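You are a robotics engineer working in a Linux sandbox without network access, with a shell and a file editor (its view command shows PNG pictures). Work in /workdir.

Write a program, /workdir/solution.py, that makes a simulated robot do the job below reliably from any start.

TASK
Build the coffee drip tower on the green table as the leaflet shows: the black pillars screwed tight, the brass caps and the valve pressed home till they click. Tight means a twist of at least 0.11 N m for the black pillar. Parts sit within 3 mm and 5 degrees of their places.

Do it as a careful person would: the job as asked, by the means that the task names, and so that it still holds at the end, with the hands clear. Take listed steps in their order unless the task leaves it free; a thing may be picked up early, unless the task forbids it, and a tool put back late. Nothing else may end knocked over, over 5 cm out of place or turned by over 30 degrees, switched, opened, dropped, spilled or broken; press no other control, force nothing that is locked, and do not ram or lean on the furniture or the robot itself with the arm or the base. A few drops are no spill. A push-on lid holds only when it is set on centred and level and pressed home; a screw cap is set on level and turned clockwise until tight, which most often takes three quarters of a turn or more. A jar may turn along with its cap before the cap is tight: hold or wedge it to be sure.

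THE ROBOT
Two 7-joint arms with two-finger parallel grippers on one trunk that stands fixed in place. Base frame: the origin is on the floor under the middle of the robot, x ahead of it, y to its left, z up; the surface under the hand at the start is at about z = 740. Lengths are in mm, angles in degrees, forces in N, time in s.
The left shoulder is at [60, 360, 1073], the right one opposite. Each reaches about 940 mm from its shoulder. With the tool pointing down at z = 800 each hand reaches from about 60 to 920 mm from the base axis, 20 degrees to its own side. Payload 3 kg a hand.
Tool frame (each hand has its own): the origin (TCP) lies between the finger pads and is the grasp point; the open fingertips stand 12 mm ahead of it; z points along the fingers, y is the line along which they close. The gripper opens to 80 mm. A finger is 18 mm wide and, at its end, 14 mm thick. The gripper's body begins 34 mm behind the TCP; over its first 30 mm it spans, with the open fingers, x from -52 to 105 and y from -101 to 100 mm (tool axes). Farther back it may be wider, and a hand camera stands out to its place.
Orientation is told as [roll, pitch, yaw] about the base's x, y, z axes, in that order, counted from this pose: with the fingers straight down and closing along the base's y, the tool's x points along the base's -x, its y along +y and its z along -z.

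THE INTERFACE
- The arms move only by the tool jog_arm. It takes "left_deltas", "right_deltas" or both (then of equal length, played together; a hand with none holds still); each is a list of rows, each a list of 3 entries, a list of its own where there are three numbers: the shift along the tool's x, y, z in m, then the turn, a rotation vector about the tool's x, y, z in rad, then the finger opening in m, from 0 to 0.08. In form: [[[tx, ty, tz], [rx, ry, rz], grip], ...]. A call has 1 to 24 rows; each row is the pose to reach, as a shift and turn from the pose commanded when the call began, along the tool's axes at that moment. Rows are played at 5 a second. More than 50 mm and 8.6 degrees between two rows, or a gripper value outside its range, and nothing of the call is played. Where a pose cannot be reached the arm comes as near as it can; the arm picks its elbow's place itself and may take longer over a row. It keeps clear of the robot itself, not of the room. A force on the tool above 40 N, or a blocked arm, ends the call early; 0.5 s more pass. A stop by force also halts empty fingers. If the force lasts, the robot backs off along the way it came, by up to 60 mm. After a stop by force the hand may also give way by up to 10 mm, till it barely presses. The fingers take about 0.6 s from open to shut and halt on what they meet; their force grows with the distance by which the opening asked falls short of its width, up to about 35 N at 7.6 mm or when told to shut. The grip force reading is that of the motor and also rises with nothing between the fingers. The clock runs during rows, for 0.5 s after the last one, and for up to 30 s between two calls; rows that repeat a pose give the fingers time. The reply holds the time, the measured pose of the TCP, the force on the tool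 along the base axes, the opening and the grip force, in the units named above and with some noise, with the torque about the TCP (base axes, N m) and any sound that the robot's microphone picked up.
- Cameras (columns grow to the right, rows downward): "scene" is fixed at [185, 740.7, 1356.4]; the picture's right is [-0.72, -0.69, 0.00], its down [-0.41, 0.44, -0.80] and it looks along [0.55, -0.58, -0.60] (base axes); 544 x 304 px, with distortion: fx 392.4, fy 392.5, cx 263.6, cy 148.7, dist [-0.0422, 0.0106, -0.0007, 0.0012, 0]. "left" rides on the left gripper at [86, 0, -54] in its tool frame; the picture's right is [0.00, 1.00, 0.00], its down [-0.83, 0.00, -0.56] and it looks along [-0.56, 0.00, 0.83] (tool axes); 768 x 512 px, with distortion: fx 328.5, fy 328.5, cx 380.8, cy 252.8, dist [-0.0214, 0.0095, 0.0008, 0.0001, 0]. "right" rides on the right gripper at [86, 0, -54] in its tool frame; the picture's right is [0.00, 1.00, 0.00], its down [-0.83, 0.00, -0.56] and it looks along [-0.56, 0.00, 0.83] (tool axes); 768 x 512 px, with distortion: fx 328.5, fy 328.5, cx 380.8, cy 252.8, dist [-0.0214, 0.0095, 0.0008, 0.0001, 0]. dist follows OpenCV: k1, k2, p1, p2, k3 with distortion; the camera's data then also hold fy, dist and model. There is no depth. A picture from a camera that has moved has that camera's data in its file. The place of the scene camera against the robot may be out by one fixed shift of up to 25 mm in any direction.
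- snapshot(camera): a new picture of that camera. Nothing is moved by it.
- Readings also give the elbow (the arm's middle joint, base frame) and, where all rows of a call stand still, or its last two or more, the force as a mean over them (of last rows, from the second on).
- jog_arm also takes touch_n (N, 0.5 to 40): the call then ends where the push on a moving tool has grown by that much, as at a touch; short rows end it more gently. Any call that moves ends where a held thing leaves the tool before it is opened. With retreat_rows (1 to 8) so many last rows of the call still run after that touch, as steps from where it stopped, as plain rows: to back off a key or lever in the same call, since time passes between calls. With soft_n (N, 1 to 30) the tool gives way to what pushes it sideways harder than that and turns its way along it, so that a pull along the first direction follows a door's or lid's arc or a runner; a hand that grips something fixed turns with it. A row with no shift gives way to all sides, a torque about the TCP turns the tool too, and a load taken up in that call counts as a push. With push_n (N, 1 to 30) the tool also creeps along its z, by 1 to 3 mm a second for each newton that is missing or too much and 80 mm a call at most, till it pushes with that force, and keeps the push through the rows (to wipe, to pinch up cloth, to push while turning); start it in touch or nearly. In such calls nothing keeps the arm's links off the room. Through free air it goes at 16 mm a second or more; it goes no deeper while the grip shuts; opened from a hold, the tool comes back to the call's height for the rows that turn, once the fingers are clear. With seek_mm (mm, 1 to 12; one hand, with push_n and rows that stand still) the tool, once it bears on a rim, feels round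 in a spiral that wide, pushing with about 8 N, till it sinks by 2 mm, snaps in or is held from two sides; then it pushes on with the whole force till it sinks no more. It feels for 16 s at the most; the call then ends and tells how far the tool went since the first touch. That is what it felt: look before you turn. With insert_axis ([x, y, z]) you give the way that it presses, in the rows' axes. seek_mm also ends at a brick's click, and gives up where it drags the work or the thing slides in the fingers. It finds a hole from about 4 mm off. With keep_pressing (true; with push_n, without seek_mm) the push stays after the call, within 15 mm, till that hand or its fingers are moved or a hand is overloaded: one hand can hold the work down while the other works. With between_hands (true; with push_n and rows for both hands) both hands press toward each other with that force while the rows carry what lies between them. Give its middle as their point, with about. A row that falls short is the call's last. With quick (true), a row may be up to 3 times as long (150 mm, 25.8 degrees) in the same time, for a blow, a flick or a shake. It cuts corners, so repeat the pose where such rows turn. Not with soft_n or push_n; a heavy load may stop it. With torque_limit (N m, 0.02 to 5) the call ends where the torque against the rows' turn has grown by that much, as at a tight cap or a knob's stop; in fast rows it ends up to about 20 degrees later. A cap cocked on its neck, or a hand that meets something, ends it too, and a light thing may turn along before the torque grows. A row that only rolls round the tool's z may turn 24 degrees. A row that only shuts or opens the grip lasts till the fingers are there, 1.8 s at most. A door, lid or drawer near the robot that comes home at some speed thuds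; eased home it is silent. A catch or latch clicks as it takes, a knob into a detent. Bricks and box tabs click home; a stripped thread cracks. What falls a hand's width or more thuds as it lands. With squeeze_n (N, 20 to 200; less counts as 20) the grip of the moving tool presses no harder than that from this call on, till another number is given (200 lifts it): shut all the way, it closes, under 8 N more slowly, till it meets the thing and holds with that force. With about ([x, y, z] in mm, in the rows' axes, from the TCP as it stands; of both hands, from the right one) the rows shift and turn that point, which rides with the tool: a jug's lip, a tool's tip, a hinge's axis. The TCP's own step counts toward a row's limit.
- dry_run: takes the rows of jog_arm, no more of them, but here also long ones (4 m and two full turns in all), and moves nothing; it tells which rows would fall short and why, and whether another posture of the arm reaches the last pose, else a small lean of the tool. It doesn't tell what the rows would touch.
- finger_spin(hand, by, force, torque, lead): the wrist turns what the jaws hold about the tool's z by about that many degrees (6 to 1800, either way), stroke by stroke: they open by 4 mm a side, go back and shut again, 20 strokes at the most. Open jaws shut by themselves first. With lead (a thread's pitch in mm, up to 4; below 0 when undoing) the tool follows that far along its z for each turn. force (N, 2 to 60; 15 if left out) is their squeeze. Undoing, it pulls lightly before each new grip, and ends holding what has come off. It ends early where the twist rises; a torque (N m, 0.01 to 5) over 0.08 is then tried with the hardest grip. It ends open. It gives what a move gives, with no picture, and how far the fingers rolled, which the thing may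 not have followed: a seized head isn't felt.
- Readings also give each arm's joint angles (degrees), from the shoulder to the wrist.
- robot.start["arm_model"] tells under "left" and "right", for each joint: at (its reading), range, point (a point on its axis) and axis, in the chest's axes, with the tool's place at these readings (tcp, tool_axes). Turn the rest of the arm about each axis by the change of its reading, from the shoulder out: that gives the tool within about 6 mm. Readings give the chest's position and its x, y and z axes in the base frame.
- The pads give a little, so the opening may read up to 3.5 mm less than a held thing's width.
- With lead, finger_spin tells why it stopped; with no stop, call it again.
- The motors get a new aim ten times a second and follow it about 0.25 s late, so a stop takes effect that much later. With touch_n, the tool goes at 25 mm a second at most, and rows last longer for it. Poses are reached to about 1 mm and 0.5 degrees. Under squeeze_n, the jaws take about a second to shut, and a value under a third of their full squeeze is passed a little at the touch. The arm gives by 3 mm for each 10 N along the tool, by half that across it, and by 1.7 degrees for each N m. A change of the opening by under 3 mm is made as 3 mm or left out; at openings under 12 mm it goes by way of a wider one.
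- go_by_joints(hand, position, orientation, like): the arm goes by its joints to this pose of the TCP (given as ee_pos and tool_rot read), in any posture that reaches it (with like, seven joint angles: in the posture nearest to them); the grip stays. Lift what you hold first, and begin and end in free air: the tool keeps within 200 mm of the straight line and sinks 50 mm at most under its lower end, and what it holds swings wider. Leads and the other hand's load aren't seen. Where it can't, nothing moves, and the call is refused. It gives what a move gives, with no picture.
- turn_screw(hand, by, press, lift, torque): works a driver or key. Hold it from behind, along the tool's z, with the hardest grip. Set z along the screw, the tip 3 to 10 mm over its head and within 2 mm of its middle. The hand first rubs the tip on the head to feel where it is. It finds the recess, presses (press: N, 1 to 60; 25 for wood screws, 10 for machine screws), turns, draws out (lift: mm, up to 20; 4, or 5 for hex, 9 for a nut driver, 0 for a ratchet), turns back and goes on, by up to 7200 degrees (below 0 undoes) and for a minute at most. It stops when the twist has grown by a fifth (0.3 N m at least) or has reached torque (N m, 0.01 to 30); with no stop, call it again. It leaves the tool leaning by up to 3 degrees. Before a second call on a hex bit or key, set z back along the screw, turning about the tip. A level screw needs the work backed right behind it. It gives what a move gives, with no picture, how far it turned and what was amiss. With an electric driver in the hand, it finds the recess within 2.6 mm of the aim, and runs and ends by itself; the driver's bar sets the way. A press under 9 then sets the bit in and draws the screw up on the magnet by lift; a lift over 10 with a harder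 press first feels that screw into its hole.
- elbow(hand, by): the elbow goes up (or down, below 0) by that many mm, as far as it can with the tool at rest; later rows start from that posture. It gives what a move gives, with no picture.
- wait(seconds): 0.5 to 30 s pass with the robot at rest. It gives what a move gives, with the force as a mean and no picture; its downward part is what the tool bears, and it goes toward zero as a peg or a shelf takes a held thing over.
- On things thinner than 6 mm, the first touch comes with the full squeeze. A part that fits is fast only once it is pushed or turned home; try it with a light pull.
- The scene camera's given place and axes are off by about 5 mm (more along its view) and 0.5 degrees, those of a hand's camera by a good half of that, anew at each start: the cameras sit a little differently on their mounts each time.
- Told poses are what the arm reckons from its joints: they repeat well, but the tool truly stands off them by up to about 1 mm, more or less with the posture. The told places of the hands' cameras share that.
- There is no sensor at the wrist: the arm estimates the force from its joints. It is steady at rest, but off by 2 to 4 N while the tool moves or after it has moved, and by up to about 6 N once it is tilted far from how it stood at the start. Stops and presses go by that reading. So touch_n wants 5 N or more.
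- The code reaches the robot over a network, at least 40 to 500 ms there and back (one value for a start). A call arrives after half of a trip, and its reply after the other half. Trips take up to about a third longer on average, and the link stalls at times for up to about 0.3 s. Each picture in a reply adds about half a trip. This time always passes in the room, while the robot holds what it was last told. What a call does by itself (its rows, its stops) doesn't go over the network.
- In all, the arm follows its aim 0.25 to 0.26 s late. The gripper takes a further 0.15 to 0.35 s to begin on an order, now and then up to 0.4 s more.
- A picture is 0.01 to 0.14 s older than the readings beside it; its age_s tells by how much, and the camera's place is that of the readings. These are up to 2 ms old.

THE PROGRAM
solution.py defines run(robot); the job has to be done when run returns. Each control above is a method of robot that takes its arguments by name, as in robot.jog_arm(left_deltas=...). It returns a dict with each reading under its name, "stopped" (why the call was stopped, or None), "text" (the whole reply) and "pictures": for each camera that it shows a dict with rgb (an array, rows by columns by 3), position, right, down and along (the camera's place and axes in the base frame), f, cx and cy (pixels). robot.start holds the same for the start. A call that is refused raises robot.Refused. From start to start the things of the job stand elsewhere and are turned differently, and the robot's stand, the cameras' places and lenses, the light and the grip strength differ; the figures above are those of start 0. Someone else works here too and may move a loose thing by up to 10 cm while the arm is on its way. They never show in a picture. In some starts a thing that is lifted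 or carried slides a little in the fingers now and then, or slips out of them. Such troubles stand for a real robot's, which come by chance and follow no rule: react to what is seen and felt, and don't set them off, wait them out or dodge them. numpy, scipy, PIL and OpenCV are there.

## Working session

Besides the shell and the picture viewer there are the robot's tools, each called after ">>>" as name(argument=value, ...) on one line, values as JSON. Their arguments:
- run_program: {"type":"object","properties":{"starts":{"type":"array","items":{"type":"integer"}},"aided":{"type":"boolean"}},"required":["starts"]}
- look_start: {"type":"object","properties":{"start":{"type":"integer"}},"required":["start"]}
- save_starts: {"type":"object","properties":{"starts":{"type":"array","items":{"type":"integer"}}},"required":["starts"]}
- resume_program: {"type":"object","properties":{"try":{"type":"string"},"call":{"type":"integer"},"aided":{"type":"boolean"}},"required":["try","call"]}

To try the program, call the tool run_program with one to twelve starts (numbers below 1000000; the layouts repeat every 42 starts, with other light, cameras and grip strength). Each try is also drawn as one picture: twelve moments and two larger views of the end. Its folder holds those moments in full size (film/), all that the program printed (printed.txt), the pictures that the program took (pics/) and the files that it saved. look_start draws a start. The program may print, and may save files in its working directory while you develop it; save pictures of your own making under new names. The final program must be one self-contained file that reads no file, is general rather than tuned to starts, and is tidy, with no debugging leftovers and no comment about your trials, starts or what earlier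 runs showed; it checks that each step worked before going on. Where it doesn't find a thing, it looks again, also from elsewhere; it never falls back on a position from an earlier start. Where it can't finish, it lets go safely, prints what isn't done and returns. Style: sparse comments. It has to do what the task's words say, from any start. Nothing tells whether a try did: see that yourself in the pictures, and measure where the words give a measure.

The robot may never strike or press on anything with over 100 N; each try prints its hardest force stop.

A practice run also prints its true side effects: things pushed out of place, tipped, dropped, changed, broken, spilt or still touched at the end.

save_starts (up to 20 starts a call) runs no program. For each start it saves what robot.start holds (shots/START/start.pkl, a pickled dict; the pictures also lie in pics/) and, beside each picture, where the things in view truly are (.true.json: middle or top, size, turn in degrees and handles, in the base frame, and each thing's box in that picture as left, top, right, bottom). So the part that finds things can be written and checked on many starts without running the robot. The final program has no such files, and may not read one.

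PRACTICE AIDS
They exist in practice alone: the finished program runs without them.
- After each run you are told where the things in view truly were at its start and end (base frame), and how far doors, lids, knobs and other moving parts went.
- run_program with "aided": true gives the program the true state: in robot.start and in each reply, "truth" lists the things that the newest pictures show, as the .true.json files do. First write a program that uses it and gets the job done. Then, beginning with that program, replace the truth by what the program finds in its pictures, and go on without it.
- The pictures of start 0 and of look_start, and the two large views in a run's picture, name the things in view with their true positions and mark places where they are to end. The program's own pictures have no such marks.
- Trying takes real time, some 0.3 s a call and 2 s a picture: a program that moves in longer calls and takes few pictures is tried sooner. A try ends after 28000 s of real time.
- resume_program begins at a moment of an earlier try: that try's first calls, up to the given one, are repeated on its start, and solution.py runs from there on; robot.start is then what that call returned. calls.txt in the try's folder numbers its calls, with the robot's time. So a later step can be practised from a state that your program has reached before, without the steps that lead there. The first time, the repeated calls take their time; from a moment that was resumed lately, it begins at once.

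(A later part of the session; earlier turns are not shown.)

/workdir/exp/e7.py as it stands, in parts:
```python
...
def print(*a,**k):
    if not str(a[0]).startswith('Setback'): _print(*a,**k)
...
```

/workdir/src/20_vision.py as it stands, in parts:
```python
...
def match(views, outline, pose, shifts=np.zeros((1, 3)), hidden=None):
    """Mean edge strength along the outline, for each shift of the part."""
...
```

>>> run_program(starts=[121,122,123,124,125,126,127,128,129,130,131,132])

```text
start 121: the program ran to its end; ended at 1169 s after 404 calls; force stops 0; side effects: none; picture: runs/057_start121/film.png
truly, at the start (base frame, mm): beech pillar middle [666.0, -124.0, 811.0], turned -91.0 degrees; beech pillar middle [665.0, -179.0, 811.0], turned -91.0 degrees; beech pillar middle [663.0, -234.0, 811.0], turned -91.0 degrees; walnut ring middle [560.0, 178.0, 745.0], turned -95.0 degrees; walnut ring middle [705.0, 193.0, 745.0], turned -97.0 degrees; amber carafe middle [430.0, 315.0, 774.0], turned -13.0 degrees; grounds glass middle [579.0, 348.0, 774.0], turned -178.0 degrees; blue drip tank middle [674.0, 331.0, 779.0], turned 51.0 degrees; stem filter middle [845.0, -122.0, 766.0], turned 8.0 degrees; drip spreader middle [760.0, -90.0, 748.0], turned 40.0 degrees; tank cover middle [414.0, 175.0, 748.0], turned 131.0 degrees; black pillar middle [596.0, -122.0, 814.0], turned -91.0 degrees; brass cap middle [565.0, 149.0, 758.0], turned 76.0 degrees; black pillar middle [595.0, -177.0, 814.0], turned -91.0 degrees; brass cap middle [459.0, -132.0, 748.0], turned 170.0 degrees; black pillar middle [593.0, -232.0, 814.0], turned -91.0 degrees
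truly, at the end (base frame, mm): beech pillar middle [557.0, 63.0, 932.0], turned -147.0 degrees; beech pillar middle [539.0, -36.0, 932.0], turned -42.0 degrees; walnut ring middle [591.0, 7.0, 978.0], turned -100.0 degrees; walnut ring middle [591.0, 6.0, 868.0], turned -100.0 degrees; amber carafe middle [576.0, 9.0, 797.0], turned 51.0 degrees; grounds glass middle [576.0, 8.0, 889.0], turned -173.0 degrees; blue drip tank middle [576.0, 10.0, 1004.0], turned 11.0 degrees; stem filter middle [575.0, 7.0, 885.0], turned 28.0 degrees; drip spreader middle [576.0, 9.0, 924.0], turned 60.0 degrees; tank cover middle [576.0, 11.0, 1044.0], turned 91.0 degrees; black pillar middle [633.0, -2.0, 825.0], turned -69.0 degrees; brass cap middle [634.0, -2.0, 993.0], turned -65.0 degrees; black pillar middle [557.0, 63.0, 825.0], turned -70.0 degrees; brass cap middle [557.0, 63.0, 993.0], turned 35.0 degrees; black pillar middle [539.0, -36.0, 825.0], turned -55.0 degrees; brass cap middle [539.0, -36.0, 993.0], turned -15.0 degrees
The drip tower is built.

start 122: the program ran to its end; ended at 1520 s after 510 calls; force stops 0; side effects: none; picture: runs/057_start122/film.png
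truly, at the start (base frame, mm): beech pillar middle [696.0, -121.0, 811.0], turned -76.0 degrees; beech pillar middle [709.0, -174.0, 811.0], turned -76.0 degrees; beech pillar middle [722.0, -228.0, 811.0], turned -76.0 degrees; walnut ring middle [513.0, 234.0, 745.0], turned -109.0 degrees; walnut ring middle [832.0, 162.0, 745.0], turned -95.0 degrees; amber carafe middle [513.0, 372.0, 774.0], turned 1.0 degrees; grounds glass middle [701.0, 224.0, 774.0], turned -50.0 degrees; blue drip tank middle [770.0, 320.0, 779.0], turned -12.0 degrees; stem filter middle [514.0, -370.0, 766.0], turned 91.0 degrees; drip spreader middle [828.0, 40.0, 748.0], turned -11.0 degrees; tank cover middle [489.0, -7.0, 748.0], turned 59.0 degrees; black pillar middle [628.0, -137.0, 814.0], turned -76.0 degrees; brass cap middle [710.0, 133.0, 748.0], turned -154.0 degrees; black pillar middle [641.0, -191.0, 814.0], turned -76.0 degrees; brass cap middle [529.0, 59.0, 748.0], turned 175.0 degrees; black pillar middle [654.0, -244.0, 814.0], turned -76.0 degrees
truly, at the end (base frame, mm): beech pillar middle [659.0, 73.0, 932.0], turned -147.0 degrees; beech pillar middle [638.0, -26.0, 932.0], turned -59.0 degrees; beech pillar middle [733.0, 4.0, 932.0], turned -104.0 degrees; walnut ring middle [691.0, 13.0, 868.0], turned -103.0 degrees; walnut ring middle [691.0, 14.0, 978.0], turned -103.0 degrees; amber carafe middle [676.0, 15.0, 797.0], turned -132.0 degrees; grounds glass middle [675.0, 17.0, 889.0], turned -73.0 degrees; blue drip tank middle [676.0, 19.0, 1004.0], turned -25.0 degrees; stem filter middle [675.0, 18.0, 885.0], turned 129.0 degrees; drip spreader middle [676.0, 17.0, 924.0], turned 153.0 degrees; tank cover middle [676.0, 19.0, 1044.0], turned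 76.0 degrees; black pillar middle [733.0, 4.0, 825.0], turned -86.0 degrees; brass cap middle [733.0, 4.0, 993.0], turned -86.0 degrees; black pillar middle [638.0, -26.0, 825.0], turned -27.0 degrees; brass cap middle [638.0, -26.0, 993.0], turned -53.0 degrees; black pillar middle [659.0, 72.0, 825.0], turned -148.0 degrees
Setback: the carafe slipped out.
The drip tower is built.

start 123: the program ran to its end; ended at 1543 s after 498 calls; force stops 0; side effects: none; picture: runs/057_start123/film.png
truly, at the start (base frame, mm): beech pillar middle [635.0, -181.0, 811.0], turned -94.0 degrees; beech pillar middle [631.0, -235.0, 811.0], turned -94.0 degrees; beech pillar middle [627.0, -290.0, 811.0], turned -94.0 degrees; walnut ring middle [439.0, 128.0, 745.0], turned -177.0 degrees; walnut ring middle [582.0, 167.0, 745.0], turned -87.0 degrees; amber carafe middle [420.0, 297.0, 774.0], turned -78.0 degrees; grounds glass middle [568.0, 301.0, 774.0], turned -121.0 degrees; blue drip tank middle [727.0, 294.0, 779.0], turned -132.0 degrees; stem filter middle [837.0, -47.0, 766.0], turned -104.0 degrees; drip spreader middle [418.0, -67.0, 748.0], turned 125.0 degrees; tank cover middle [713.0, 69.0, 748.0], turned -80.0 degrees; black pillar middle [565.0, -175.0, 814.0], turned -94.0 degrees; brass cap middle [466.0, -388.0, 748.0], turned -24.0 degrees; black pillar middle [561.0, -230.0, 814.0], turned -94.0 degrees; brass cap middle [430.0, -224.0, 748.0], turned -24.0 degrees; black pillar middle [557.0, -285.0, 814.0], turned -94.0 degrees
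truly, at the end (base frame, mm): beech pillar middle [541.0, -87.0, 932.0], turned -148.0 degrees; beech pillar middle [633.0, -48.0, 932.0], turned -117.0 degrees; beech pillar middle [553.0, 13.0, 932.0], turned -148.0 degrees; walnut ring middle [568.0, -52.0, 868.0], turned 143.0 degrees; walnut ring middle [590.0, -43.0, 978.0], turned -97.0 degrees; amber carafe middle [577.0, -41.0, 797.0], turned 4.0 degrees; grounds glass middle [577.0, -39.0, 889.0], turned 172.0 degrees; blue drip tank middle [576.0, -40.0, 1004.0], turned -170.0 degrees; stem filter middle [577.0, -39.0, 885.0], turned -141.0 degrees; drip spreader middle [577.0, -38.0, 924.0], turned 117.0 degrees; tank cover middle [577.0, -41.0, 1044.0], turned -126.0 degrees; brass cap middle [541.0, -88.0, 993.0], turned 141.0 degrees; black pillar middle [541.0, -87.0, 825.0], turned -21.0 degrees; brass cap middle [553.0, 13.0, 993.0], turned -92.0 degrees; black pillar middle [554.0, 13.0, 825.0], turned -140.0 degrees; brass cap middle [634.0, -48.0, 993.0], turned 0.0 degrees
Setback: the black pillar slipped out.
Setback: the brass cap slipped out.
Setback: the brass cap slipped out.
Setback: the brass cap slipped out.
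The drip tower is built.

start 124: the program ran to its end; ended at 1329 s after 438 calls; force stops 0; side effects: none; picture: runs/057_start124/film.png
truly, at the start (base frame, mm): beech pillar middle [640.0, -183.0, 811.0], turned -110.0 degrees; beech pillar middle [621.0, -235.0, 811.0], turned -110.0 degrees; beech pillar middle [602.0, -286.0, 811.0], turned -110.0 degrees; walnut ring middle [472.0, 192.0, 745.0], turned -92.0 degrees; walnut ring middle [668.0, 228.0, 745.0], turned -14.0 degrees; amber carafe middle [317.0, 210.0, 774.0], turned 20.0 degrees; grounds glass middle [762.0, 97.0, 774.0], turned -23.0 degrees; blue drip tank middle [630.0, 388.0, 779.0], turned -56.0 degrees; stem filter middle [739.0, -280.0, 766.0], turned 12.0 degrees; drip spreader middle [833.0, -146.0, 748.0], turned -64.0 degrees; tank cover middle [733.0, -49.0, 748.0], turned 31.0 degrees; black pillar middle [574.0, -159.0, 814.0], turned -110.0 degrees; brass cap middle [810.0, -61.0, 748.0], turned 114.0 degrees; black pillar middle [555.0, -211.0, 814.0], turned -110.0 degrees; brass cap middle [556.0, 121.0, 748.0], turned 153.0 degrees; black pillar middle [536.0, -263.0, 814.0], turned -110.0 degrees
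truly, at the end (base frame, mm): beech pillar middle [636.0, 0.0, 932.0], turned -136.0 degrees; beech pillar middle [560.0, 65.0, 932.0], turned -150.0 degrees; beech pillar middle [543.0, -35.0, 932.0], turned -121.0 degrees; walnut ring middle [595.0, 7.0, 868.0], turned -100.0 degrees; walnut ring middle [574.0, 23.0, 978.0], turned 20.0 degrees; amber carafe middle [580.0, 11.0, 797.0], turned 10.0 degrees; grounds glass middle [580.0, 9.0, 889.0], turned -32.0 degrees; blue drip tank middle [579.0, 11.0, 1004.0], turned -96.0 degrees; stem filter middle [580.0, 9.0, 885.0], turned 18.0 degrees; drip spreader middle [580.0, 9.0, 924.0], turned -43.0 degrees; tank cover middle [579.0, 11.0, 1044.0], turned 111.0 degrees; black pillar middle [637.0, 0.0, 825.0], turned -68.0 degrees; brass cap middle [543.0, -35.0, 993.0], turned -70.0 degrees; black pillar middle [543.0, -35.0, 825.0], turned -54.0 degrees; brass cap middle [636.0, 0.0, 993.0], turned -70.0 degrees; black pillar middle [559.0, 64.0, 825.0], turned -143.0 degrees
The drip tower is built.

start 125: the program ran to its end; ended at 1272 s after 434 calls; force stops 0; side effects: none; picture: runs/057_start125/film.png
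truly, at the start (base frame, mm): beech pillar middle [644.0, -142.0, 811.0], turned -87.0 degrees; beech pillar middle [647.0, -197.0, 811.0], turned -87.0 degrees; beech pillar middle [650.0, -252.0, 811.0], turned -87.0 degrees; walnut ring middle [547.0, 208.0, 745.0], turned -78.0 degrees; walnut ring middle [693.0, 217.0, 745.0], turned -93.0 degrees; amber carafe middle [374.0, 178.0, 774.0], turned 8.0 degrees; grounds glass middle [495.0, 389.0, 774.0], turned 83.0 degrees; blue drip tank middle [582.0, 361.0, 779.0], turned -120.0 degrees; stem filter middle [424.0, -248.0, 766.0], turned 65.0 degrees; drip spreader middle [716.0, -67.0, 748.0], turned -96.0 degrees; tank cover middle [738.0, 77.0, 748.0], turned -96.0 degrees; black pillar middle [574.0, -146.0, 814.0], turned -87.0 degrees; brass cap middle [720.0, -207.0, 748.0], turned -145.0 degrees; black pillar middle [577.0, -201.0, 814.0], turned -87.0 degrees; brass cap middle [534.0, 110.0, 748.0], turned -175.0 degrees; black pillar middle [580.0, -256.0, 814.0], turned -87.0 degrees
truly, at the end (base frame, mm): beech pillar middle [633.0, 0.0, 932.0], turned -126.0 degrees; beech pillar middle [557.0, 64.0, 932.0], turned -141.0 degrees; beech pillar middle [538.0, -34.0, 932.0], turned -53.0 degrees; walnut ring middle [571.0, 24.0, 978.0], turned 20.0 degrees; walnut ring middle [592.0, 8.0, 868.0], turned -100.0 degrees; amber carafe middle [575.0, 11.0, 797.0], turned -3.0 degrees; grounds glass middle [577.0, 11.0, 889.0], turned 57.0 degrees; blue drip tank middle [575.0, 11.0, 1004.0], turned -160.0 degrees; stem filter middle [577.0, 11.0, 885.0], turned 85.0 degrees; drip spreader middle [577.0, 10.0, 924.0], turned -46.0 degrees; tank cover middle [575.0, 11.0, 1044.0], turned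 -91.0 degrees; black pillar middle [633.0, 0.0, 825.0], turned -68.0 degrees; brass cap middle [556.0, 64.0, 993.0], turned 17.0 degrees; black pillar middle [539.0, -34.0, 825.0], turned -54.0 degrees; brass cap middle [633.0, 0.0, 993.0], turned -40.0 degrees; black pillar middle [557.0, 65.0, 825.0], turned -145.0 degrees
The drip tower is built.

start 126: the program ran to its end; ended at 1239 s after 408 calls; force stops 0; side effects: none; picture: runs/057_start126/film.png
truly, at the start (base frame, mm): beech pillar middle [695.0, -19.0, 811.0], turned -94.0 degrees; beech pillar middle [691.0, -74.0, 811.0], turned -94.0 degrees; beech pillar middle [688.0, -129.0, 811.0], turned -94.0 degrees; walnut ring middle [494.0, 274.0, 745.0], turned 28.0 degrees; walnut ring middle [801.0, 288.0, 745.0], turned -92.0 degrees; amber carafe middle [637.0, 486.0, 774.0], turned -18.0 degrees; grounds glass middle [631.0, 380.0, 774.0], turned 113.0 degrees; blue drip tank middle [738.0, 415.0, 779.0], turned 90.0 degrees; stem filter middle [796.0, 178.0, 766.0], turned -166.0 degrees; drip spreader middle [790.0, -101.0, 748.0], turned -31.0 degrees; tank cover middle [535.0, 118.0, 748.0], turned -176.0 degrees; black pillar middle [625.0, -14.0, 814.0], turned -94.0 degrees; brass cap middle [768.0, -245.0, 748.0], turned 59.0 degrees; black pillar middle [622.0, -69.0, 814.0], turned -94.0 degrees; brass cap middle [683.0, -279.0, 748.0], turned 47.0 degrees; black pillar middle [618.0, -124.0, 814.0], turned -94.0 degrees
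truly, at the end (base frame, mm): beech pillar middle [639.0, 70.0, 932.0], turned -140.0 degrees; beech pillar middle [737.0, 96.0, 932.0], turned -35.0 degrees; beech pillar middle [667.0, 167.0, 932.0], turned -80.0 degrees; walnut ring middle [677.0, 125.0, 868.0], turned 14.0 degrees; walnut ring middle [670.0, 101.0, 978.0], turned 134.0 degrees; amber carafe middle [680.0, 111.0, 797.0], turned -64.0 degrees; grounds glass middle [681.0, 111.0, 889.0], turned 97.0 degrees; blue drip tank middle [681.0, 112.0, 1004.0], turned 78.0 degrees; stem filter middle [681.0, 111.0, 885.0], turned -46.0 degrees; drip spreader middle [682.0, 111.0, 924.0], turned -121.0 degrees; tank cover middle [681.0, 112.0, 1044.0], turned -180.0 degrees; black pillar middle [667.0, 167.0, 825.0], turned -60.0 degrees; brass cap middle [639.0, 70.0, 993.0], turned -59.0 degrees; black pillar middle [640.0, 71.0, 825.0], turned -29.0 degrees; brass cap middle [738.0, 96.0, 993.0], turned -90.0 degrees; black pillar middle [737.0, 95.0, 825.0], turned -29.0 degrees
Setback: the brass cap slipped out.
The drip tower is built.

start 127: the program ran to its end; ended at 1457 s after 469 calls; force stops 0; side effects: none; picture: runs/057_start127/film.png
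truly, at the start (base frame, mm): beech pillar middle [773.0, -77.0, 811.0], turned -91.0 degrees; beech pillar middle [772.0, -132.0, 811.0], turned -91.0 degrees; beech pillar middle [770.0, -187.0, 811.0], turned -91.0 degrees; walnut ring middle [480.0, 176.0, 745.0], turned 91.0 degrees; walnut ring middle [711.0, 264.0, 745.0], turned -133.0 degrees; amber carafe middle [495.0, 373.0, 774.0], turned 86.0 degrees; grounds glass middle [734.0, 417.0, 774.0], turned -82.0 degrees; blue drip tank middle [865.0, 381.0, 779.0], turned -3.0 degrees; stem filter middle [895.0, -149.0, 766.0], turned 73.0 degrees; drip spreader middle [847.0, -52.0, 748.0], turned -79.0 degrees; tank cover middle [846.0, 111.0, 748.0], turned 32.0 degrees; black pillar middle [703.0, -75.0, 814.0], turned -91.0 degrees; brass cap middle [654.0, -111.0, 760.0], turned -160.0 degrees; black pillar middle [702.0, -130.0, 814.0], turned -91.0 degrees; brass cap middle [558.0, -91.0, 748.0], turned 167.0 degrees; black pillar middle [700.0, -185.0, 814.0], turned -91.0 degrees
truly, at the end (base frame, mm): beech pillar middle [645.0, 14.0, 932.0], turned -111.0 degrees; beech pillar middle [655.0, 114.0, 932.0], turned -96.0 degrees; beech pillar middle [737.0, 55.0, 932.0], turned -66.0 degrees; walnut ring middle [673.0, 75.0, 868.0], turned 25.0 degrees; walnut ring middle [670.0, 49.0, 978.0], turned 144.0 degrees; amber carafe middle [678.0, 61.0, 797.0], turned 125.0 degrees; grounds glass middle [679.0, 60.0, 889.0], turned -88.0 degrees; blue drip tank middle [678.0, 61.0, 1004.0], turned -52.0 degrees; stem filter middle [680.0, 60.0, 885.0], turned -128.0 degrees; drip spreader middle [680.0, 61.0, 924.0], turned -68.0 degrees; tank cover middle [678.0, 61.0, 1044.0], turned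 99.0 degrees; black pillar middle [736.0, 55.0, 825.0], turned -65.0 degrees; brass cap middle [737.0, 55.0, 993.0], turned -65.0 degrees; black pillar middle [644.0, 14.0, 825.0], turned -50.0 degrees; brass cap middle [655.0, 114.0, 993.0], turned 55.0 degrees; black pillar middle [655.0, 114.0, 825.0], turned -139.0 degrees
The drip tower is built.

start 128: the program ran to its end; ended at 1213 s after 408 calls; force stops 0; side effects: none; picture: runs/057_start128/film.png
truly, at the start (base frame, mm): beech pillar middle [722.0, -51.0, 811.0], turned -82.0 degrees; beech pillar middle [729.0, -106.0, 811.0], turned -82.0 degrees; beech pillar middle [736.0, -160.0, 811.0], turned -82.0 degrees; walnut ring middle [572.0, 284.0, 745.0], turned -173.0 degrees; walnut ring middle [437.0, 119.0, 745.0], turned 168.0 degrees; amber carafe middle [593.0, 423.0, 774.0], turned 94.0 degrees; grounds glass middle [423.0, 409.0, 774.0], turned -56.0 degrees; blue drip tank middle [408.0, 263.0, 779.0], turned -7.0 degrees; stem filter middle [689.0, 270.0, 766.0], turned 42.0 degrees; drip spreader middle [773.0, 155.0, 748.0], turned -141.0 degrees; tank cover middle [827.0, 17.0, 748.0], turned 173.0 degrees; black pillar middle [652.0, -61.0, 814.0], turned -82.0 degrees; brass cap middle [545.0, -154.0, 748.0], turned 126.0 degrees; black pillar middle [660.0, -115.0, 814.0], turned -82.0 degrees; brass cap middle [490.0, -141.0, 748.0], turned -126.0 degrees; black pillar middle [667.0, -170.0, 814.0], turned -82.0 degrees
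truly, at the end (base frame, mm): beech pillar middle [682.0, 101.0, 932.0], turned -61.0 degrees; beech pillar middle [588.0, 68.0, 932.0], turned -64.0 degrees; beech pillar middle [607.0, 168.0, 932.0], turned -127.0 degrees; walnut ring middle [616.0, 101.0, 978.0], turned 139.0 degrees; walnut ring middle [617.0, 102.0, 868.0], turned 139.0 degrees; amber carafe middle [626.0, 112.0, 797.0], turned -57.0 degrees; grounds glass middle [627.0, 114.0, 889.0], turned -96.0 degrees; blue drip tank middle [625.0, 112.0, 1004.0], turned -33.0 degrees; stem filter middle [627.0, 115.0, 885.0], turned 2.0 degrees; drip spreader middle [627.0, 114.0, 924.0], turned -152.0 degrees; tank cover middle [625.0, 112.0, 1044.0], turned -169.0 degrees; black pillar middle [683.0, 101.0, 825.0], turned -55.0 degrees; brass cap middle [588.0, 68.0, 993.0], turned -104.0 degrees; black pillar middle [588.0, 69.0, 825.0], turned -56.0 degrees; brass cap middle [682.0, 101.0, 993.0], turned 81.0 degrees; black pillar middle [607.0, 167.0, 825.0], turned -143.0 degrees
The drip tower is built.

start 129: the program ran to its end; ended at 1215 s after 414 calls; force stops 0; side effects: none; picture: runs/057_start129/film.png
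truly, at the start (base frame, mm): beech pillar middle [679.0, -214.0, 811.0], turned -92.0 degrees; beech pillar middle [677.0, -269.0, 811.0], turned -92.0 degrees; beech pillar middle [675.0, -324.0, 811.0], turned -92.0 degrees; walnut ring middle [382.0, 170.0, 745.0], turned 100.0 degrees; walnut ring middle [709.0, 170.0, 745.0], turned -87.0 degrees; amber carafe middle [540.0, 285.0, 774.0], turned -81.0 degrees; grounds glass middle [630.0, 319.0, 774.0], turned 0.0 degrees; blue drip tank middle [708.0, 296.0, 779.0], turned -86.0 degrees; stem filter middle [359.0, -204.0, 766.0], turned 170.0 degrees; drip spreader middle [812.0, -102.0, 748.0], turned -25.0 degrees; tank cover middle [584.0, 124.0, 748.0], turned 44.0 degrees; black pillar middle [609.0, -211.0, 814.0], turned -92.0 degrees; brass cap middle [614.0, -426.0, 748.0], turned 69.0 degrees; black pillar middle [607.0, -266.0, 814.0], turned -92.0 degrees; brass cap middle [794.0, -185.0, 748.0], turned -175.0 degrees; black pillar middle [605.0, -321.0, 814.0], turned -92.0 degrees
truly, at the end (base frame, mm): beech pillar middle [631.0, -51.0, 932.0], turned -135.0 degrees; beech pillar middle [558.0, 18.0, 932.0], turned -150.0 degrees; beech pillar middle [535.0, -79.0, 932.0], turned -45.0 degrees; walnut ring middle [565.0, -47.0, 868.0], turned 137.0 degrees; walnut ring middle [589.0, -40.0, 978.0], turned -103.0 degrees; amber carafe middle [573.0, -37.0, 797.0], turned -94.0 degrees; grounds glass middle [574.0, -37.0, 889.0], turned -13.0 degrees; blue drip tank middle [575.0, -37.0, 1004.0], turned -129.0 degrees; stem filter middle [574.0, -37.0, 885.0], turned -174.0 degrees; drip spreader middle [574.0, -37.0, 924.0], turned -24.0 degrees; tank cover middle [575.0, -37.0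, 1044.0], turned -105.0 degrees; black pillar middle [558.0, 19.0, 825.0], turned -26.0 degrees; brass cap middle [535.0, -79.0, 993.0], turned -43.0 degrees; black pillar middle [535.0, -79.0, 825.0], turned -58.0 degrees; brass cap middle [558.0, 18.0, 993.0], turned 46.0 degrees; black pillar middle [631.0, -51.0, 825.0], turned -134.0 degrees
The drip tower is built.

start 130: the program ran to its end; ended at 1124 s after 407 calls; force stops 0; side effects: none; picture: runs/057_start130/film.png
truly, at the start (base frame, mm): beech pillar middle [621.0, -132.0, 811.0], turned -95.0 degrees; beech pillar middle [616.0, -186.0, 811.0], turned -95.0 degrees; beech pillar middle [612.0, -241.0, 811.0], turned -95.0 degrees; walnut ring middle [613.0, 200.0, 745.0], turned -85.0 degrees; walnut ring middle [755.0, 193.0, 745.0], turned -97.0 degrees; amber carafe middle [506.0, 387.0, 774.0], turned 102.0 degrees; grounds glass middle [648.0, 363.0, 774.0], turned -151.0 degrees; blue drip tank middle [767.0, 323.0, 779.0], turned 94.0 degrees; stem filter middle [850.0, -80.0, 766.0], turned 3.0 degrees; drip spreader middle [784.0, -304.0, 748.0], turned -72.0 degrees; tank cover middle [492.0, 195.0, 748.0], turned 73.0 degrees; black pillar middle [551.0, -126.0, 814.0], turned -95.0 degrees; brass cap middle [630.0, -383.0, 748.0], turned -5.0 degrees; black pillar middle [546.0, -181.0, 814.0], turned -95.0 degrees; brass cap middle [748.0, -191.0, 748.0], turned -156.0 degrees; black pillar middle [542.0, -236.0, 814.0], turned -95.0 degrees
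truly, at the end (base frame, mm): beech pillar middle [683.0, 1.0, 932.0], turned -128.0 degrees; beech pillar middle [616.0, 75.0, 932.0], turned -158.0 degrees; beech pillar middle [586.0, -20.0, 932.0], turned -53.0 degrees; walnut ring middle [642.0, 14.0, 978.0], turned -108.0 degrees; walnut ring middle [642.0, 15.0, 868.0], turned -108.0 degrees; amber carafe middle [628.0, 20.0, 797.0], turned 113.0 degrees; grounds glass middle [629.0, 20.0, 889.0], turned -170.0 degrees; blue drip tank middle [629.0, 19.0, 1004.0], turned 76.0 degrees; stem filter middle [628.0, 20.0, 885.0], turned -76.0 degrees; drip spreader middle [629.0, 21.0, 924.0], turned -60.0 degrees; tank cover middle [629.0, 18.0, 1044.0], turned 56.0 degrees; black pillar middle [683.0, 1.0, 825.0], turned -77.0 degrees; brass cap middle [683.0, 1.0, 993.0], turned -59.0 degrees; black pillar middle [616.0, 76.0, 825.0], turned -61.0 degrees; brass cap middle [616.0, 75.0, 993.0], turned 46.0 degrees; black pillar middle [585.0, -20.0, 825.0], turned -47.0 degrees
The drip tower is built.

start 131: the program ran to its end; ended at 1652 s after 579 calls; force stops 0; side effects: none; picture: runs/057_start131/film.png
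truly, at the start (base frame, mm): beech pillar middle [721.0, -68.0, 811.0], turned -81.0 degrees; beech pillar middle [729.0, -122.0, 811.0], turned -81.0 degrees; beech pillar middle [738.0, -177.0, 811.0], turned -81.0 degrees; walnut ring middle [643.0, 326.0, 745.0], turned -92.0 degrees; walnut ring middle [791.0, 290.0, 745.0], turned -87.0 degrees; amber carafe middle [505.0, 337.0, 774.0], turned 117.0 degrees; grounds glass middle [711.0, 490.0, 774.0], turned 31.0 degrees; blue drip tank middle [815.0, 429.0, 779.0], turned 125.0 degrees; stem filter middle [833.0, 41.0, 766.0], turned 86.0 degrees; drip spreader middle [883.0, -90.0, 748.0], turned -145.0 degrees; tank cover middle [817.0, 166.0, 748.0], turned -80.0 degrees; black pillar middle [652.0, -78.0, 814.0], turned -81.0 degrees; brass cap middle [524.0, -60.0, 748.0], turned 74.0 degrees; black pillar middle [660.0, -133.0, 814.0], turned -81.0 degrees; brass cap middle [694.0, -133.0, 760.0], turned 96.0 degrees; black pillar middle [668.0, -187.0, 814.0], turned -81.0 degrees
truly, at the end (base frame, mm): beech pillar middle [643.0, 69.0, 932.0], turned -124.0 degrees; beech pillar middle [739.0, 97.0, 932.0], turned -97.0 degrees; beech pillar middle [666.0, 167.0, 932.0], turned -80.0 degrees; walnut ring middle [697.0, 108.0, 978.0], turned -104.0 degrees; walnut ring middle [698.0, 107.0, 868.0], turned -104.0 degrees; amber carafe middle [683.0, 111.0, 797.0], turned 149.0 degrees; grounds glass middle [683.0, 111.0, 889.0], turned 1.0 degrees; blue drip tank middle [682.0, 111.0, 1004.0], turned 112.0 degrees; stem filter middle [682.0, 111.0, 885.0], turned 11.0 degrees; drip spreader middle [683.0, 112.0, 924.0], turned -114.0 degrees; tank cover middle [682.0, 110.0, 1044.0], turned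 -96.0 degrees; black pillar middle [739.0, 97.0, 825.0], turned -57.0 degrees; brass cap middle [666.0, 167.0, 993.0], turned 37.0 degrees; black pillar middle [666.0, 167.0, 825.0], turned -117.0 degrees; brass cap middle [739.0, 97.0, 993.0], turned 76.0 degrees; black pillar middle [643.0, 69.0, 825.0], turned -118.0 degrees
Setback: the black pillar slipped out.
Setback: the brass cap slipped out.
Setback: the tank cover slipped out.
The drip tower is built.

start 132: the program ran to its end; ended at 1321 s after 463 calls; force stops 0; side effects: none; picture: runs/057_start132/film.png
truly, at the start (base frame, mm): beech pillar middle [646.0, 24.0, 811.0], turned -92.0 degrees; beech pillar middle [644.0, -31.0, 811.0], turned -92.0 degrees; beech pillar middle [641.0, -86.0, 811.0], turned -92.0 degrees; walnut ring middle [385.0, 229.0, 745.0], turned 170.0 degrees; walnut ring middle [724.0, 337.0, 745.0], turned -112.0 degrees; amber carafe middle [438.0, 478.0, 774.0], turned -109.0 degrees; grounds glass middle [751.0, 474.0, 774.0], turned -169.0 degrees; blue drip tank middle [542.0, 289.0, 779.0], turned 86.0 degrees; stem filter middle [866.0, 42.0, 766.0], turned 152.0 degrees; drip spreader middle [801.0, 166.0, 748.0], turned -91.0 degrees; tank cover middle [731.0, -35.0, 748.0], turned 172.0 degrees; black pillar middle [576.0, 27.0, 814.0], turned -92.0 degrees; brass cap middle [428.0, 51.0, 748.0], turned 91.0 degrees; black pillar middle [574.0, -28.0, 814.0], turned -92.0 degrees; brass cap middle [574.0, -185.0, 748.0], turned 37.0 degrees; black pillar middle [572.0, -83.0, 814.0], turned -92.0 degrees
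truly, at the end (base frame, mm): beech pillar middle [542.0, 113.0, 932.0], turned -131.0 degrees; beech pillar middle [557.0, 212.0, 932.0], turned -57.0 degrees; beech pillar middle [636.0, 150.0, 932.0], turned -103.0 degrees; walnut ring middle [569.0, 147.0, 978.0], turned 141.0 degrees; walnut ring middle [593.0, 156.0, 868.0], turned -99.0 degrees; amber carafe middle [577.0, 158.0, 797.0], turned -74.0 degrees; grounds glass middle [578.0, 157.0, 889.0], turned -178.0 degrees; blue drip tank middle [578.0, 158.0, 1004.0], turned 157.0 degrees; stem filter middle [579.0, 158.0, 885.0], turned 174.0 degrees; drip spreader middle [578.0, 157.0, 924.0], turned -144.0 degrees; tank cover middle [578.0, 158.0, 1044.0], turned -151.0 degrees; black pillar middle [635.0, 150.0, 825.0], turned -51.0 degrees; brass cap middle [636.0, 150.0, 993.0], turned -54.0 degrees; black pillar middle [542.0, 113.0, 825.0], turned -39.0 degrees; brass cap middle [542.0, 113.0, 993.0], turned -61.0 degrees; black pillar middle [557.0, 212.0, 825.0], turned -141.0 degrees
Setback: the stem filter slipped out.
Setback: the drip tank slipped out.
The drip tower is built.
```

```bash
cd /workdir && cat > tmp/cen.py <<'EOF'
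import re,glob,sys,numpy as np,collections
np.set_printoptions(precision=1,suppress=True)
R=collections.defaultdict(list)
for f in sorted(sum([glob.glob(f'runs/{r}_*/log.txt') for r in sys.argv[1:]],[])):
    kind=hand=None; black=[]; tow=None; n=0; ring=0
    for l in open(f):
        m=re.match(r'PLAN (.*) (left|right) cost',l)
        if m: kind,hand=m.groups(); n=0; put=l.split('put')[-1].split()[0] if ' put ' in l else ''
        m=re.match(r'  tower \[(.*?)\] (\S+) guides \[(.*?)\]',l)
        if m: tow=np.array(m[1].split(),float); gd=np.array(m[3].split(),float); n+=1
        m=re.match(r'  hold .*\[([^\[]*)\] tilt \S+ T\[(.*?)\]',l)
        if m: herr=(np.array(m[1].split(),float)-np.array(m[2].split(','),float))
        m=re.match(r'  seat (\S+) \[(.*?)\] base \[(.*?)\] \S+ T\[(.*?)\]',l)
        if m:
            T=np.array(m[4].split(','),float); off=np.array(m[2].split(),float); b=np.array(m[3].split(),float)
            if kind=='black pillar': black.append(T[:2]-0)
            elif len(black)>=3 and kind in('carafe','grounds glass','stem filter','drip spreader','drip tank','drip valve','tank cover'):
                c=np.mean(black[-3:],0); d=T[:2]-c
                if abs(d).max()<6: R[kind].append((hand,d,tow-c,gd,off,b-c,herr[:2],n,f[5:17],put))
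for k,v in R.items():
    for h in('left','right'):
        w=[x for x in v if x[0]==h]
        if w: print('%-14s %-5s n=%2d'%(k,h,len(w)),*['%s %s±%s'%(nm,np.mean([x[i] for x in w],0),np.std([x[i] for x in w],0)) for i,nm in((1,'true'),(2,'tower'),(3,'guide'),(6,'held'),(4,'seat'))],'max %.1f'%max(np.hypot(*x[1]) for x in w))
import pickle; pickle.dump(dict(R),open('tmp/cen.pkl','wb'))
EOF
python3 tmp/cen.py 04[0-9] 05[34]
```

```text
carafe         left  n=23 true [-1.2 -2.8]±[0.9 1.1] tower [-1.5 -2.6]±[1.  1.2] guide [0. 0.]±[0. 0.] held [-0.   0.1]±[0.9 0.5] seat [0.2 0.1]±[0.5 0.4] max 5.6
carafe         right n=12 true [-1.7 -2.2]±[1.6 1.4] tower [-1.6 -2.4]±[1.4 1.3] guide [0. 0.]±[0. 0.] held [ 0. -0.]±[0.8 0.8] seat [0.1 0.4]±[0.7 0.8] max 5.9
grounds glass  left  n=26 true [-1.4 -2.4]±[1.3 1.1] tower [-1.5 -2.3]±[1.3 1.2] guide [0.1 0. ]±[0.2 0.2] held [-0.   0.1]±[0.6 0.6] seat [0.1 0. ]±[0.3 0.3] max 5.2
grounds glass  right n= 8 true [-0.3 -3. ]±[0.8 1.3] tower [-0.7 -3.2]±[0.7 1.1] guide [ 0.1 -0.1]±[0.1 0.1] held [ 0.7 -0.1]±[0.7 0.8] seat [ 0.7 -0.3]±[0.4 0.3] max 5.3
stem filter    left  n=24 true [-1.5 -2.3]±[1.1 1.4] tower [-1.4 -2.5]±[1.  1.5] guide [ 0.1 -0.1]±[0.3 0.3] held [ 0.4 -0.1]±[0.7 0.7] seat [-0.2  0. ]±[0.6 0.6] max 6.0
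stem filter    right n=10 true [-1.8 -3. ]±[1.8 1.1] tower [-1.3 -2.4]±[1.5 0.8] guide [0.1 0.1]±[0.5 0.4] held [1.3 0.6]±[1.4 0.8] seat [-0.  -0.3]±[1.  0.6] max 6.1
drip spreader  left  n=16 true [-1.2 -2.8]±[1.4 1.4] tower [-1.2 -2.7]±[1.1 1.2] guide [-0.  0.]±[0.6 0.4] held [ 0.1 -0.1]±[0.6 0.4] seat [ 0.4 -0.2]±[0.9 0.7] max 5.2
drip spreader  right n=18 true [-1.5 -2.6]±[1.6 1.6] tower [-1.4 -2.6]±[1.3 1.1] guide [ 0.1 -0. ]±[0.5 0.3] held [ 0.3 -0.1]±[0.7 0.9] seat [0.7 0.3]±[1.  0.6] max 6.1
drip tank      left  n=30 true [-1.8 -2.7]±[0.9 1.2] tower [-1.6 -2.6]±[1.  1.4] guide [-0.3 -0.1]±[0.2 0.2] held [-0.  -0.1]±[0.7 0.6] seat [-0.2  0. ]±[0.4 0.3] max 6.0
drip tank      right n= 1 true [-1.  -1.3]±[0. 0.] tower [ 0.5 -2.1]±[0. 0.] guide [-0.2 -0.1]±[0. 0.] held [ 1.8 -0.4]±[0. 0.] seat [ 0.1 -0.7]±[0. 0.] max 1.7
tank cover     left  n=17 true [-1.7 -3.1]±[1.2 1.5] tower [-1.6 -3. ]±[0.9 1.8] guide [-0.1  0. ]±[0.5 0.3] held [-0.1  0. ]±[0.5 0.6] seat [-0.3 -0.1]±[0.9 0.7] max 6.6
tank cover     right n=14 true [-1.3 -2.4]±[1.4 0.9] tower [-1.4 -2.5]±[1.4 0.8] guide [ 0.  -0.1]±[0.3 0.3] held [0.5 0. ]±[1.  0.8] seat [0.1 0.1]±[0.8 0.7] max 5.7
```

```bash
cd /workdir && sed -n 60,291p src/20_vision.py
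```

```text
        return image[np.clip(rows, 0, h - 1), np.clip(cols, 0, w - 1)]

    def sees(self, pixels):
        return self.pick(self.clear, pixels) > 0

    def colour(self, pixels):
        """Logarithms of red over green, blue over green and brightness, each as against the table's."""
        if self._colours is None:
            r, g, b = cv2.split(np.log(cv2.GaussianBlur(self.rgb.astype(np.float32), (0, 0), 0.9) + 8))
            image = np.dstack([r - g, b - g, (r + g + b) / 3])
            green = image[(r - g < -0.04) & (b - g < -0.03) & (self.clear > 0)]
            self._colours = image - (np.median(green, 0) if len(green) > 3000 else (-0.16, -0.18, 5.0))
        return self.pick(self._colours, pixels)

    def edge(self, pixels, normals):
        """Strength, 0 to 1, of colour edges that run across these normals; pixels is (n, m, 2), normals (n, 2)."""
        if self._tensor is None:
            image = np.log(cv2.GaussianBlur(self.rgb.astype(np.float32), (0, 0), 0.8) + 30)
            grey = image.mean(2, keepdims=True)
            image = np.concatenate([grey, 1.2 * (image - grey)], 2)
            gx, gy = (cv2.Scharr(image, -1, a, 1 - a) / 32 for a in (1, 0))
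            self._tensor = np.dstack([(gx * gx).sum(2), (gx * gy).sum(2), (gy * gy).sum(2)])
        maps = pixels.astype(np.float32)
        t = cv2.remap(self._tensor, maps[..., 0], maps[..., 1], cv2.INTER_CUBIC)
        nx, ny = normals[:, :1], normals[:, 1:]
        across = np.maximum(t[..., 0] * nx * nx + 2 * t[..., 1] * nx * ny + t[..., 2] * ny * ny, 0)
        along = np.maximum(t[..., 0] + t[..., 2] - across, 0)
        strength = np.maximum(np.sqrt(across) - 0.8 * np.sqrt(along), 0)
        return strength / (strength + 0.025)


# z, half width, and inner and outer face beyond the half gap
FINGER = ((12.5, 9, 0, 14), (-5, 9.5, 0, 14), (-6, 9.5, 7, 15), (-22, 10.5, 12, 26), (-35, 11, 10, 26))


# ---------------------------------------------------------------- outlines of the parts

class Outline:
    """Sharp edges, plus the flanks of round pieces, whose outline depends on the eye."""

    def __init__(self):
        self.points, self.tangents, self.facing, self.averted = (np.zeros((0, 3)) for _ in range(4))
        self.flanks = np.zeros((0, 5))
        self.domes = []

    @property
    def middle(self):
        return max([self.points[:, 2].max()] + [centre[2] + r for r, centre in self.domes]) / 2

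    def _add(self, points, tangents, facing, averted=0.0):
        """The points show where the face with normal facing is in view and the one with normal averted is not."""
        self.points = np.vstack([self.points, points])
        self.tangents = np.vstack([self.tangents, np.broadcast_to(tangents, points.shape)])
        self.facing = np.vstack([self.facing, np.broadcast_to(facing, points.shape)])
        self.averted = np.vstack([self.averted, np.broadcast_to(averted, points.shape)])
        return self

    def circle(self, r, z, side=0, up=0, at=(0, 0), arc=(0, 360), far=False):
        """side and up give the normal of the face that has to be in view: outward (or inward, below 0) and along z."""
        count = max(4, int(math.radians(arc[1] - arc[0]) * r ** 0.6 * 1.3))
        a = np.radians(arc[0] + (np.arange(count) + 0.5) / count * (arc[1] - arc[0]))
        out = np.stack([np.cos(a), np.sin(a), 0 * a], 1)
        return self._add(out * r + [*at, z], np.cross(Z, out), out * side + Z * up, out * far)

    def rim(self, r, z, up):
        """The edge between an outer wall and a face that looks up (1) or down (-1)."""
        return self.circle(r, z, side=1).circle(r, z, up=up, far=True)

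    def line(self, a, b, facing=0.0, step=4, averted=0.0):
        count = max(2, int(dist(a, b) / step))
        return self._add(np.linspace(a, b, 2 * count + 1)[1::2], unit(np.subtract(b, a)), facing, averted)

    def crease(self, a, b, face, other):
        """An edge between two faces that counts only as a part of the silhouette."""
        return self.line(a, b, face, averted=other).line(a, b, other, averted=face)

    def dome(self, r, z):
        self.domes.append((r, Z * z))
        return self

    def flank(self, r, z0, z1, r1=None, at=(0, 0), step=3):
        r1 = r if r1 is None else r1
        share = np.linspace(0, 1, 2 * max(2, int((z1 - z0) / step)) + 1)[1::2]
        rows = [(*at, z0 + (z1 - z0) * s, r + (r1 - r) * s, (r1 - r) / (z1 - z0)) for s in share]
        self.flanks = np.vstack([self.flanks, rows])
        return self

    def join(self, other, pose):
        self._add(pose(other.points), *(v @ pose.R.T for v in (other.tangents, other.facing, other.averted)))
        self.domes += [(r, pose(centre)) for r, centre in other.domes]
        self.flanks = np.vstack([self.flanks, np.c_[pose(other.flanks[:, :3]), other.flanks[:, 3:]]])
        return self

    def seen_from(self, eye):
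        sight = unit(eye - self.points)
        shown = ((np.sum(self.facing * sight, 1) > 0.02) | ~self.facing.any(1)) & (np.sum(self.averted * sight, 1) <= 0.02)
        points, tangents = [self.points[shown]], [self.tangents[shown]]
        for r, centre in self.domes:
            to_eye = unit(eye - centre)
            across = unit(np.cross(to_eye, Z + 1e-6 * X))
            a = np.linspace(0, 2 * math.pi, 36, endpoint=False)[:, None]
            out = np.cos(a) * across + np.sin(a) * np.cross(to_eye, across)
            out = out[out[:, 2] > 0]
            points.append(centre + r * out)
            tangents.append(np.cross(to_eye, out))
        to_eye = eye - self.flanks[:, :3]
        reach = (self.flanks[:, 3] + self.flanks[:, 4] * to_eye[:, 2]) / np.maximum(np.hypot(*to_eye[:, :2].T), 1e-6)
        flanks, to_eye, reach = (a[abs(reach) < 0.95] for a in (self.flanks, to_eye, reach))
        for side in (-1, 1):
            a = np.arctan2(to_eye[:, 1], to_eye[:, 0]) + side * np.arccos(reach)
            out = np.stack([np.cos(a), np.sin(a), 0 * a], 1)
            points.append(flanks[:, :3] + out * flanks[:, 3:4])
            tangents.append(unit(Z + out * flanks[:, 4:]))
        return np.vstack(points), np.vstack(tangents)


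class Screen:
    """Tells which points lie behind things, given as pairs of a kind and its pose, or before one of the kind sought."""

    def __init__(self, things, sought=None):
        self.things = [(kind.solids, pose.inv(), -9 * (kind is sought), 23 * (kind is RING and pose.p[2] < TABLE + 5))
                       for kind, pose in things]

    def __call__(self, eye, points):
        hidden = np.zeros(len(points), bool)
        for solids, back, beyond, hole in self.things:
            start = back(points)[:, None]
            run = back(eye) - start
            flat = start[..., :2] - solids[:, :2]
            a, b = (run[..., :2] ** 2).sum(-1) + 1e-9, (flat * run[..., :2]).sum(-1)
            root = np.sqrt(np.maximum(b * b - a * ((flat ** 2).sum(-1) - (solids[:, 2] - 0.9) ** 2), 0))
            rise = np.where(abs(run[..., 2]) < 1e-6, 1e-6, run[..., 2])
            low, high = (solids[:, 3] + 0.5 - start[..., 2]) / rise, (solids[:, 4] - 0.7 - start[..., 2]) / rise
            enter = np.maximum(np.maximum((-b - root) / a, np.minimum(low, high)), beyond)
            leave = np.minimum(np.minimum((-b + root) / a, np.maximum(low, high)), 1)
            hidden |= (leave > enter).any(1) & (np.hypot(*start[:, 0, :2].T) >= hole)
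        return hidden


def trace(view, outline, pose, hidden=None):
    """The outline's points in view: in the part's frame, as pixels, and the outline's normals there."""
    points, tangents = outline.seen_from(pose.inv()(view.cam.p))
    pixels = view.project(pose(points))
    run = view.project(pose(points + 0.5 * tangents)) - pixels
    keep = view.sees(pixels) & (np.linalg.norm(run, axis=1) > 0.03)
    if hidden is not None:
        keep &= ~hidden(view.cam.p, pose(points))
    return points[keep], pixels[keep], unit(run[keep][:, ::-1] * [1, -1])


def match(views, outline, pose, shifts=np.zeros((1, 3)), hidden=None):
    """Mean edge strength along the outline, for each shift of the part."""
    total, count = np.zeros(len(shifts)), 0
    for view in views:
        points, _, normals = trace(view, outline, pose, hidden)
        if len(points):
            pixels = view.project(pose(points)[:, None] + shifts)
            total += (view.edge(pixels, normals) * view.sees(pixels)).sum(0)
            count += len(points)
    return total / max(count, 16)


def edge_targets(view, outline, pose, width, hidden=None):
    """For each outline point, the nearest strong edge along its normal, and a weight."""
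    points, pixels, normals = trace(view, outline, pose, hidden)
    if not len(points):
        return points, normals, np.zeros(0), np.zeros(0)
    steps = np.arange(-width - 0.5, width + 0.51, 0.25)
    strength = view.edge(pixels[:, None] + normals[:, None] * steps[:, None], normals)
    inner = strength[:, 1:-1]
    peaks = inner * ((inner >= strength[:, :-2]) & (inner > strength[:, 2:])) * np.exp(-0.5 * (steps[1:-1] / (1.2 * width)) ** 2)
    best = peaks.argmax(1) + 1
    near = np.clip(best[:, None] + np.arange(-3, 4), 0, len(steps) - 1)
    raw = np.take_along_axis(strength / (1.0001 - strength), near, 1)
    raw = np.maximum(raw - 0.7 * raw[:, 3:4], 0) + 1e-9
    offset = (raw * steps[near]).sum(1) / raw.sum(1)
    weight = np.clip((peaks.max(1) - 0.15) / 0.4, 0, 1)
    return points, normals, np.sum(pixels * normals, 1) + offset, weight


def settle(misfit, x, weight, spread, scale):
    """Robust least squares with a weak pull of each unknown toward zero."""
    x, pull = np.array(x, float), np.diag(1 / np.asarray(spread, float) ** 2)
    for _ in range(4):
        r = misfit(x)
        J = np.stack([(misfit(x + 0.01 * e) - r) / 0.01 for e in np.eye(len(x))], 1)
        w = weight / (1 + (r / scale) ** 2)
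        x = x - np.linalg.solve(J.T @ (J * w[:, None]) + pull, J.T @ (w * r) + pull @ x)
    return x


def refine(views, outline, placed, spread, hidden=None, widths=(3, 2, 1.5, 1.5)):
    """Fits the pose placed(x), from x = 0, to the edges in the views."""
    x = np.zeros(len(spread))
    for width in widths:
        data = [(view, *edge_targets(view, outline, placed(x), width, hidden)) for view in views]

        def misfit(y):
            pose = placed(y)
            return np.concatenate([np.sum(v.project(pose(p)) * n, 1) - goal for v, p, n, goal, _ in data])

        x = settle(misfit, x, np.concatenate([d[4] for d in data]), spread, 0.35 * width)
    return placed(x)


def grid(reach, step, a=X, b=Y):
    ticks = np.arange(-int(reach / step), int(reach / step) + 1) * step
    return (ticks[:, None, None] * a + ticks[None, :, None] * b).reshape(-1, 3)


def swivelled(pose, pivot, yaw):
    return upright(pivot, yaw) @ pose.shifted(-pivot)


def locate(views, outline, guess, reach, yaws=(0,), step=1.0, hidden=None):
    """Finds a part that rests like guess within reach of it; gives its pose and how well it matches."""
    shifts, middle = grid(reach, step), guess(Z * outline.middle)
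    scores = np.array([match(views, outline, swivelled(guess, middle, yaw), shifts, hidden) for yaw in yaws])
    i, j = np.unravel_index(scores.argmax(), scores.shape)
    pose = refine(views, outline, lambda x: swivelled(guess, middle, yaws[i] + x[2]).shifted(shifts[j] + [x[0], x[1], 0]),
                  (5, 5, 10 if len(yaws) > 1 else 1e-3), hidden)
    return pose, float(match(views, outline, pose, hidden=hidden)[0])
```

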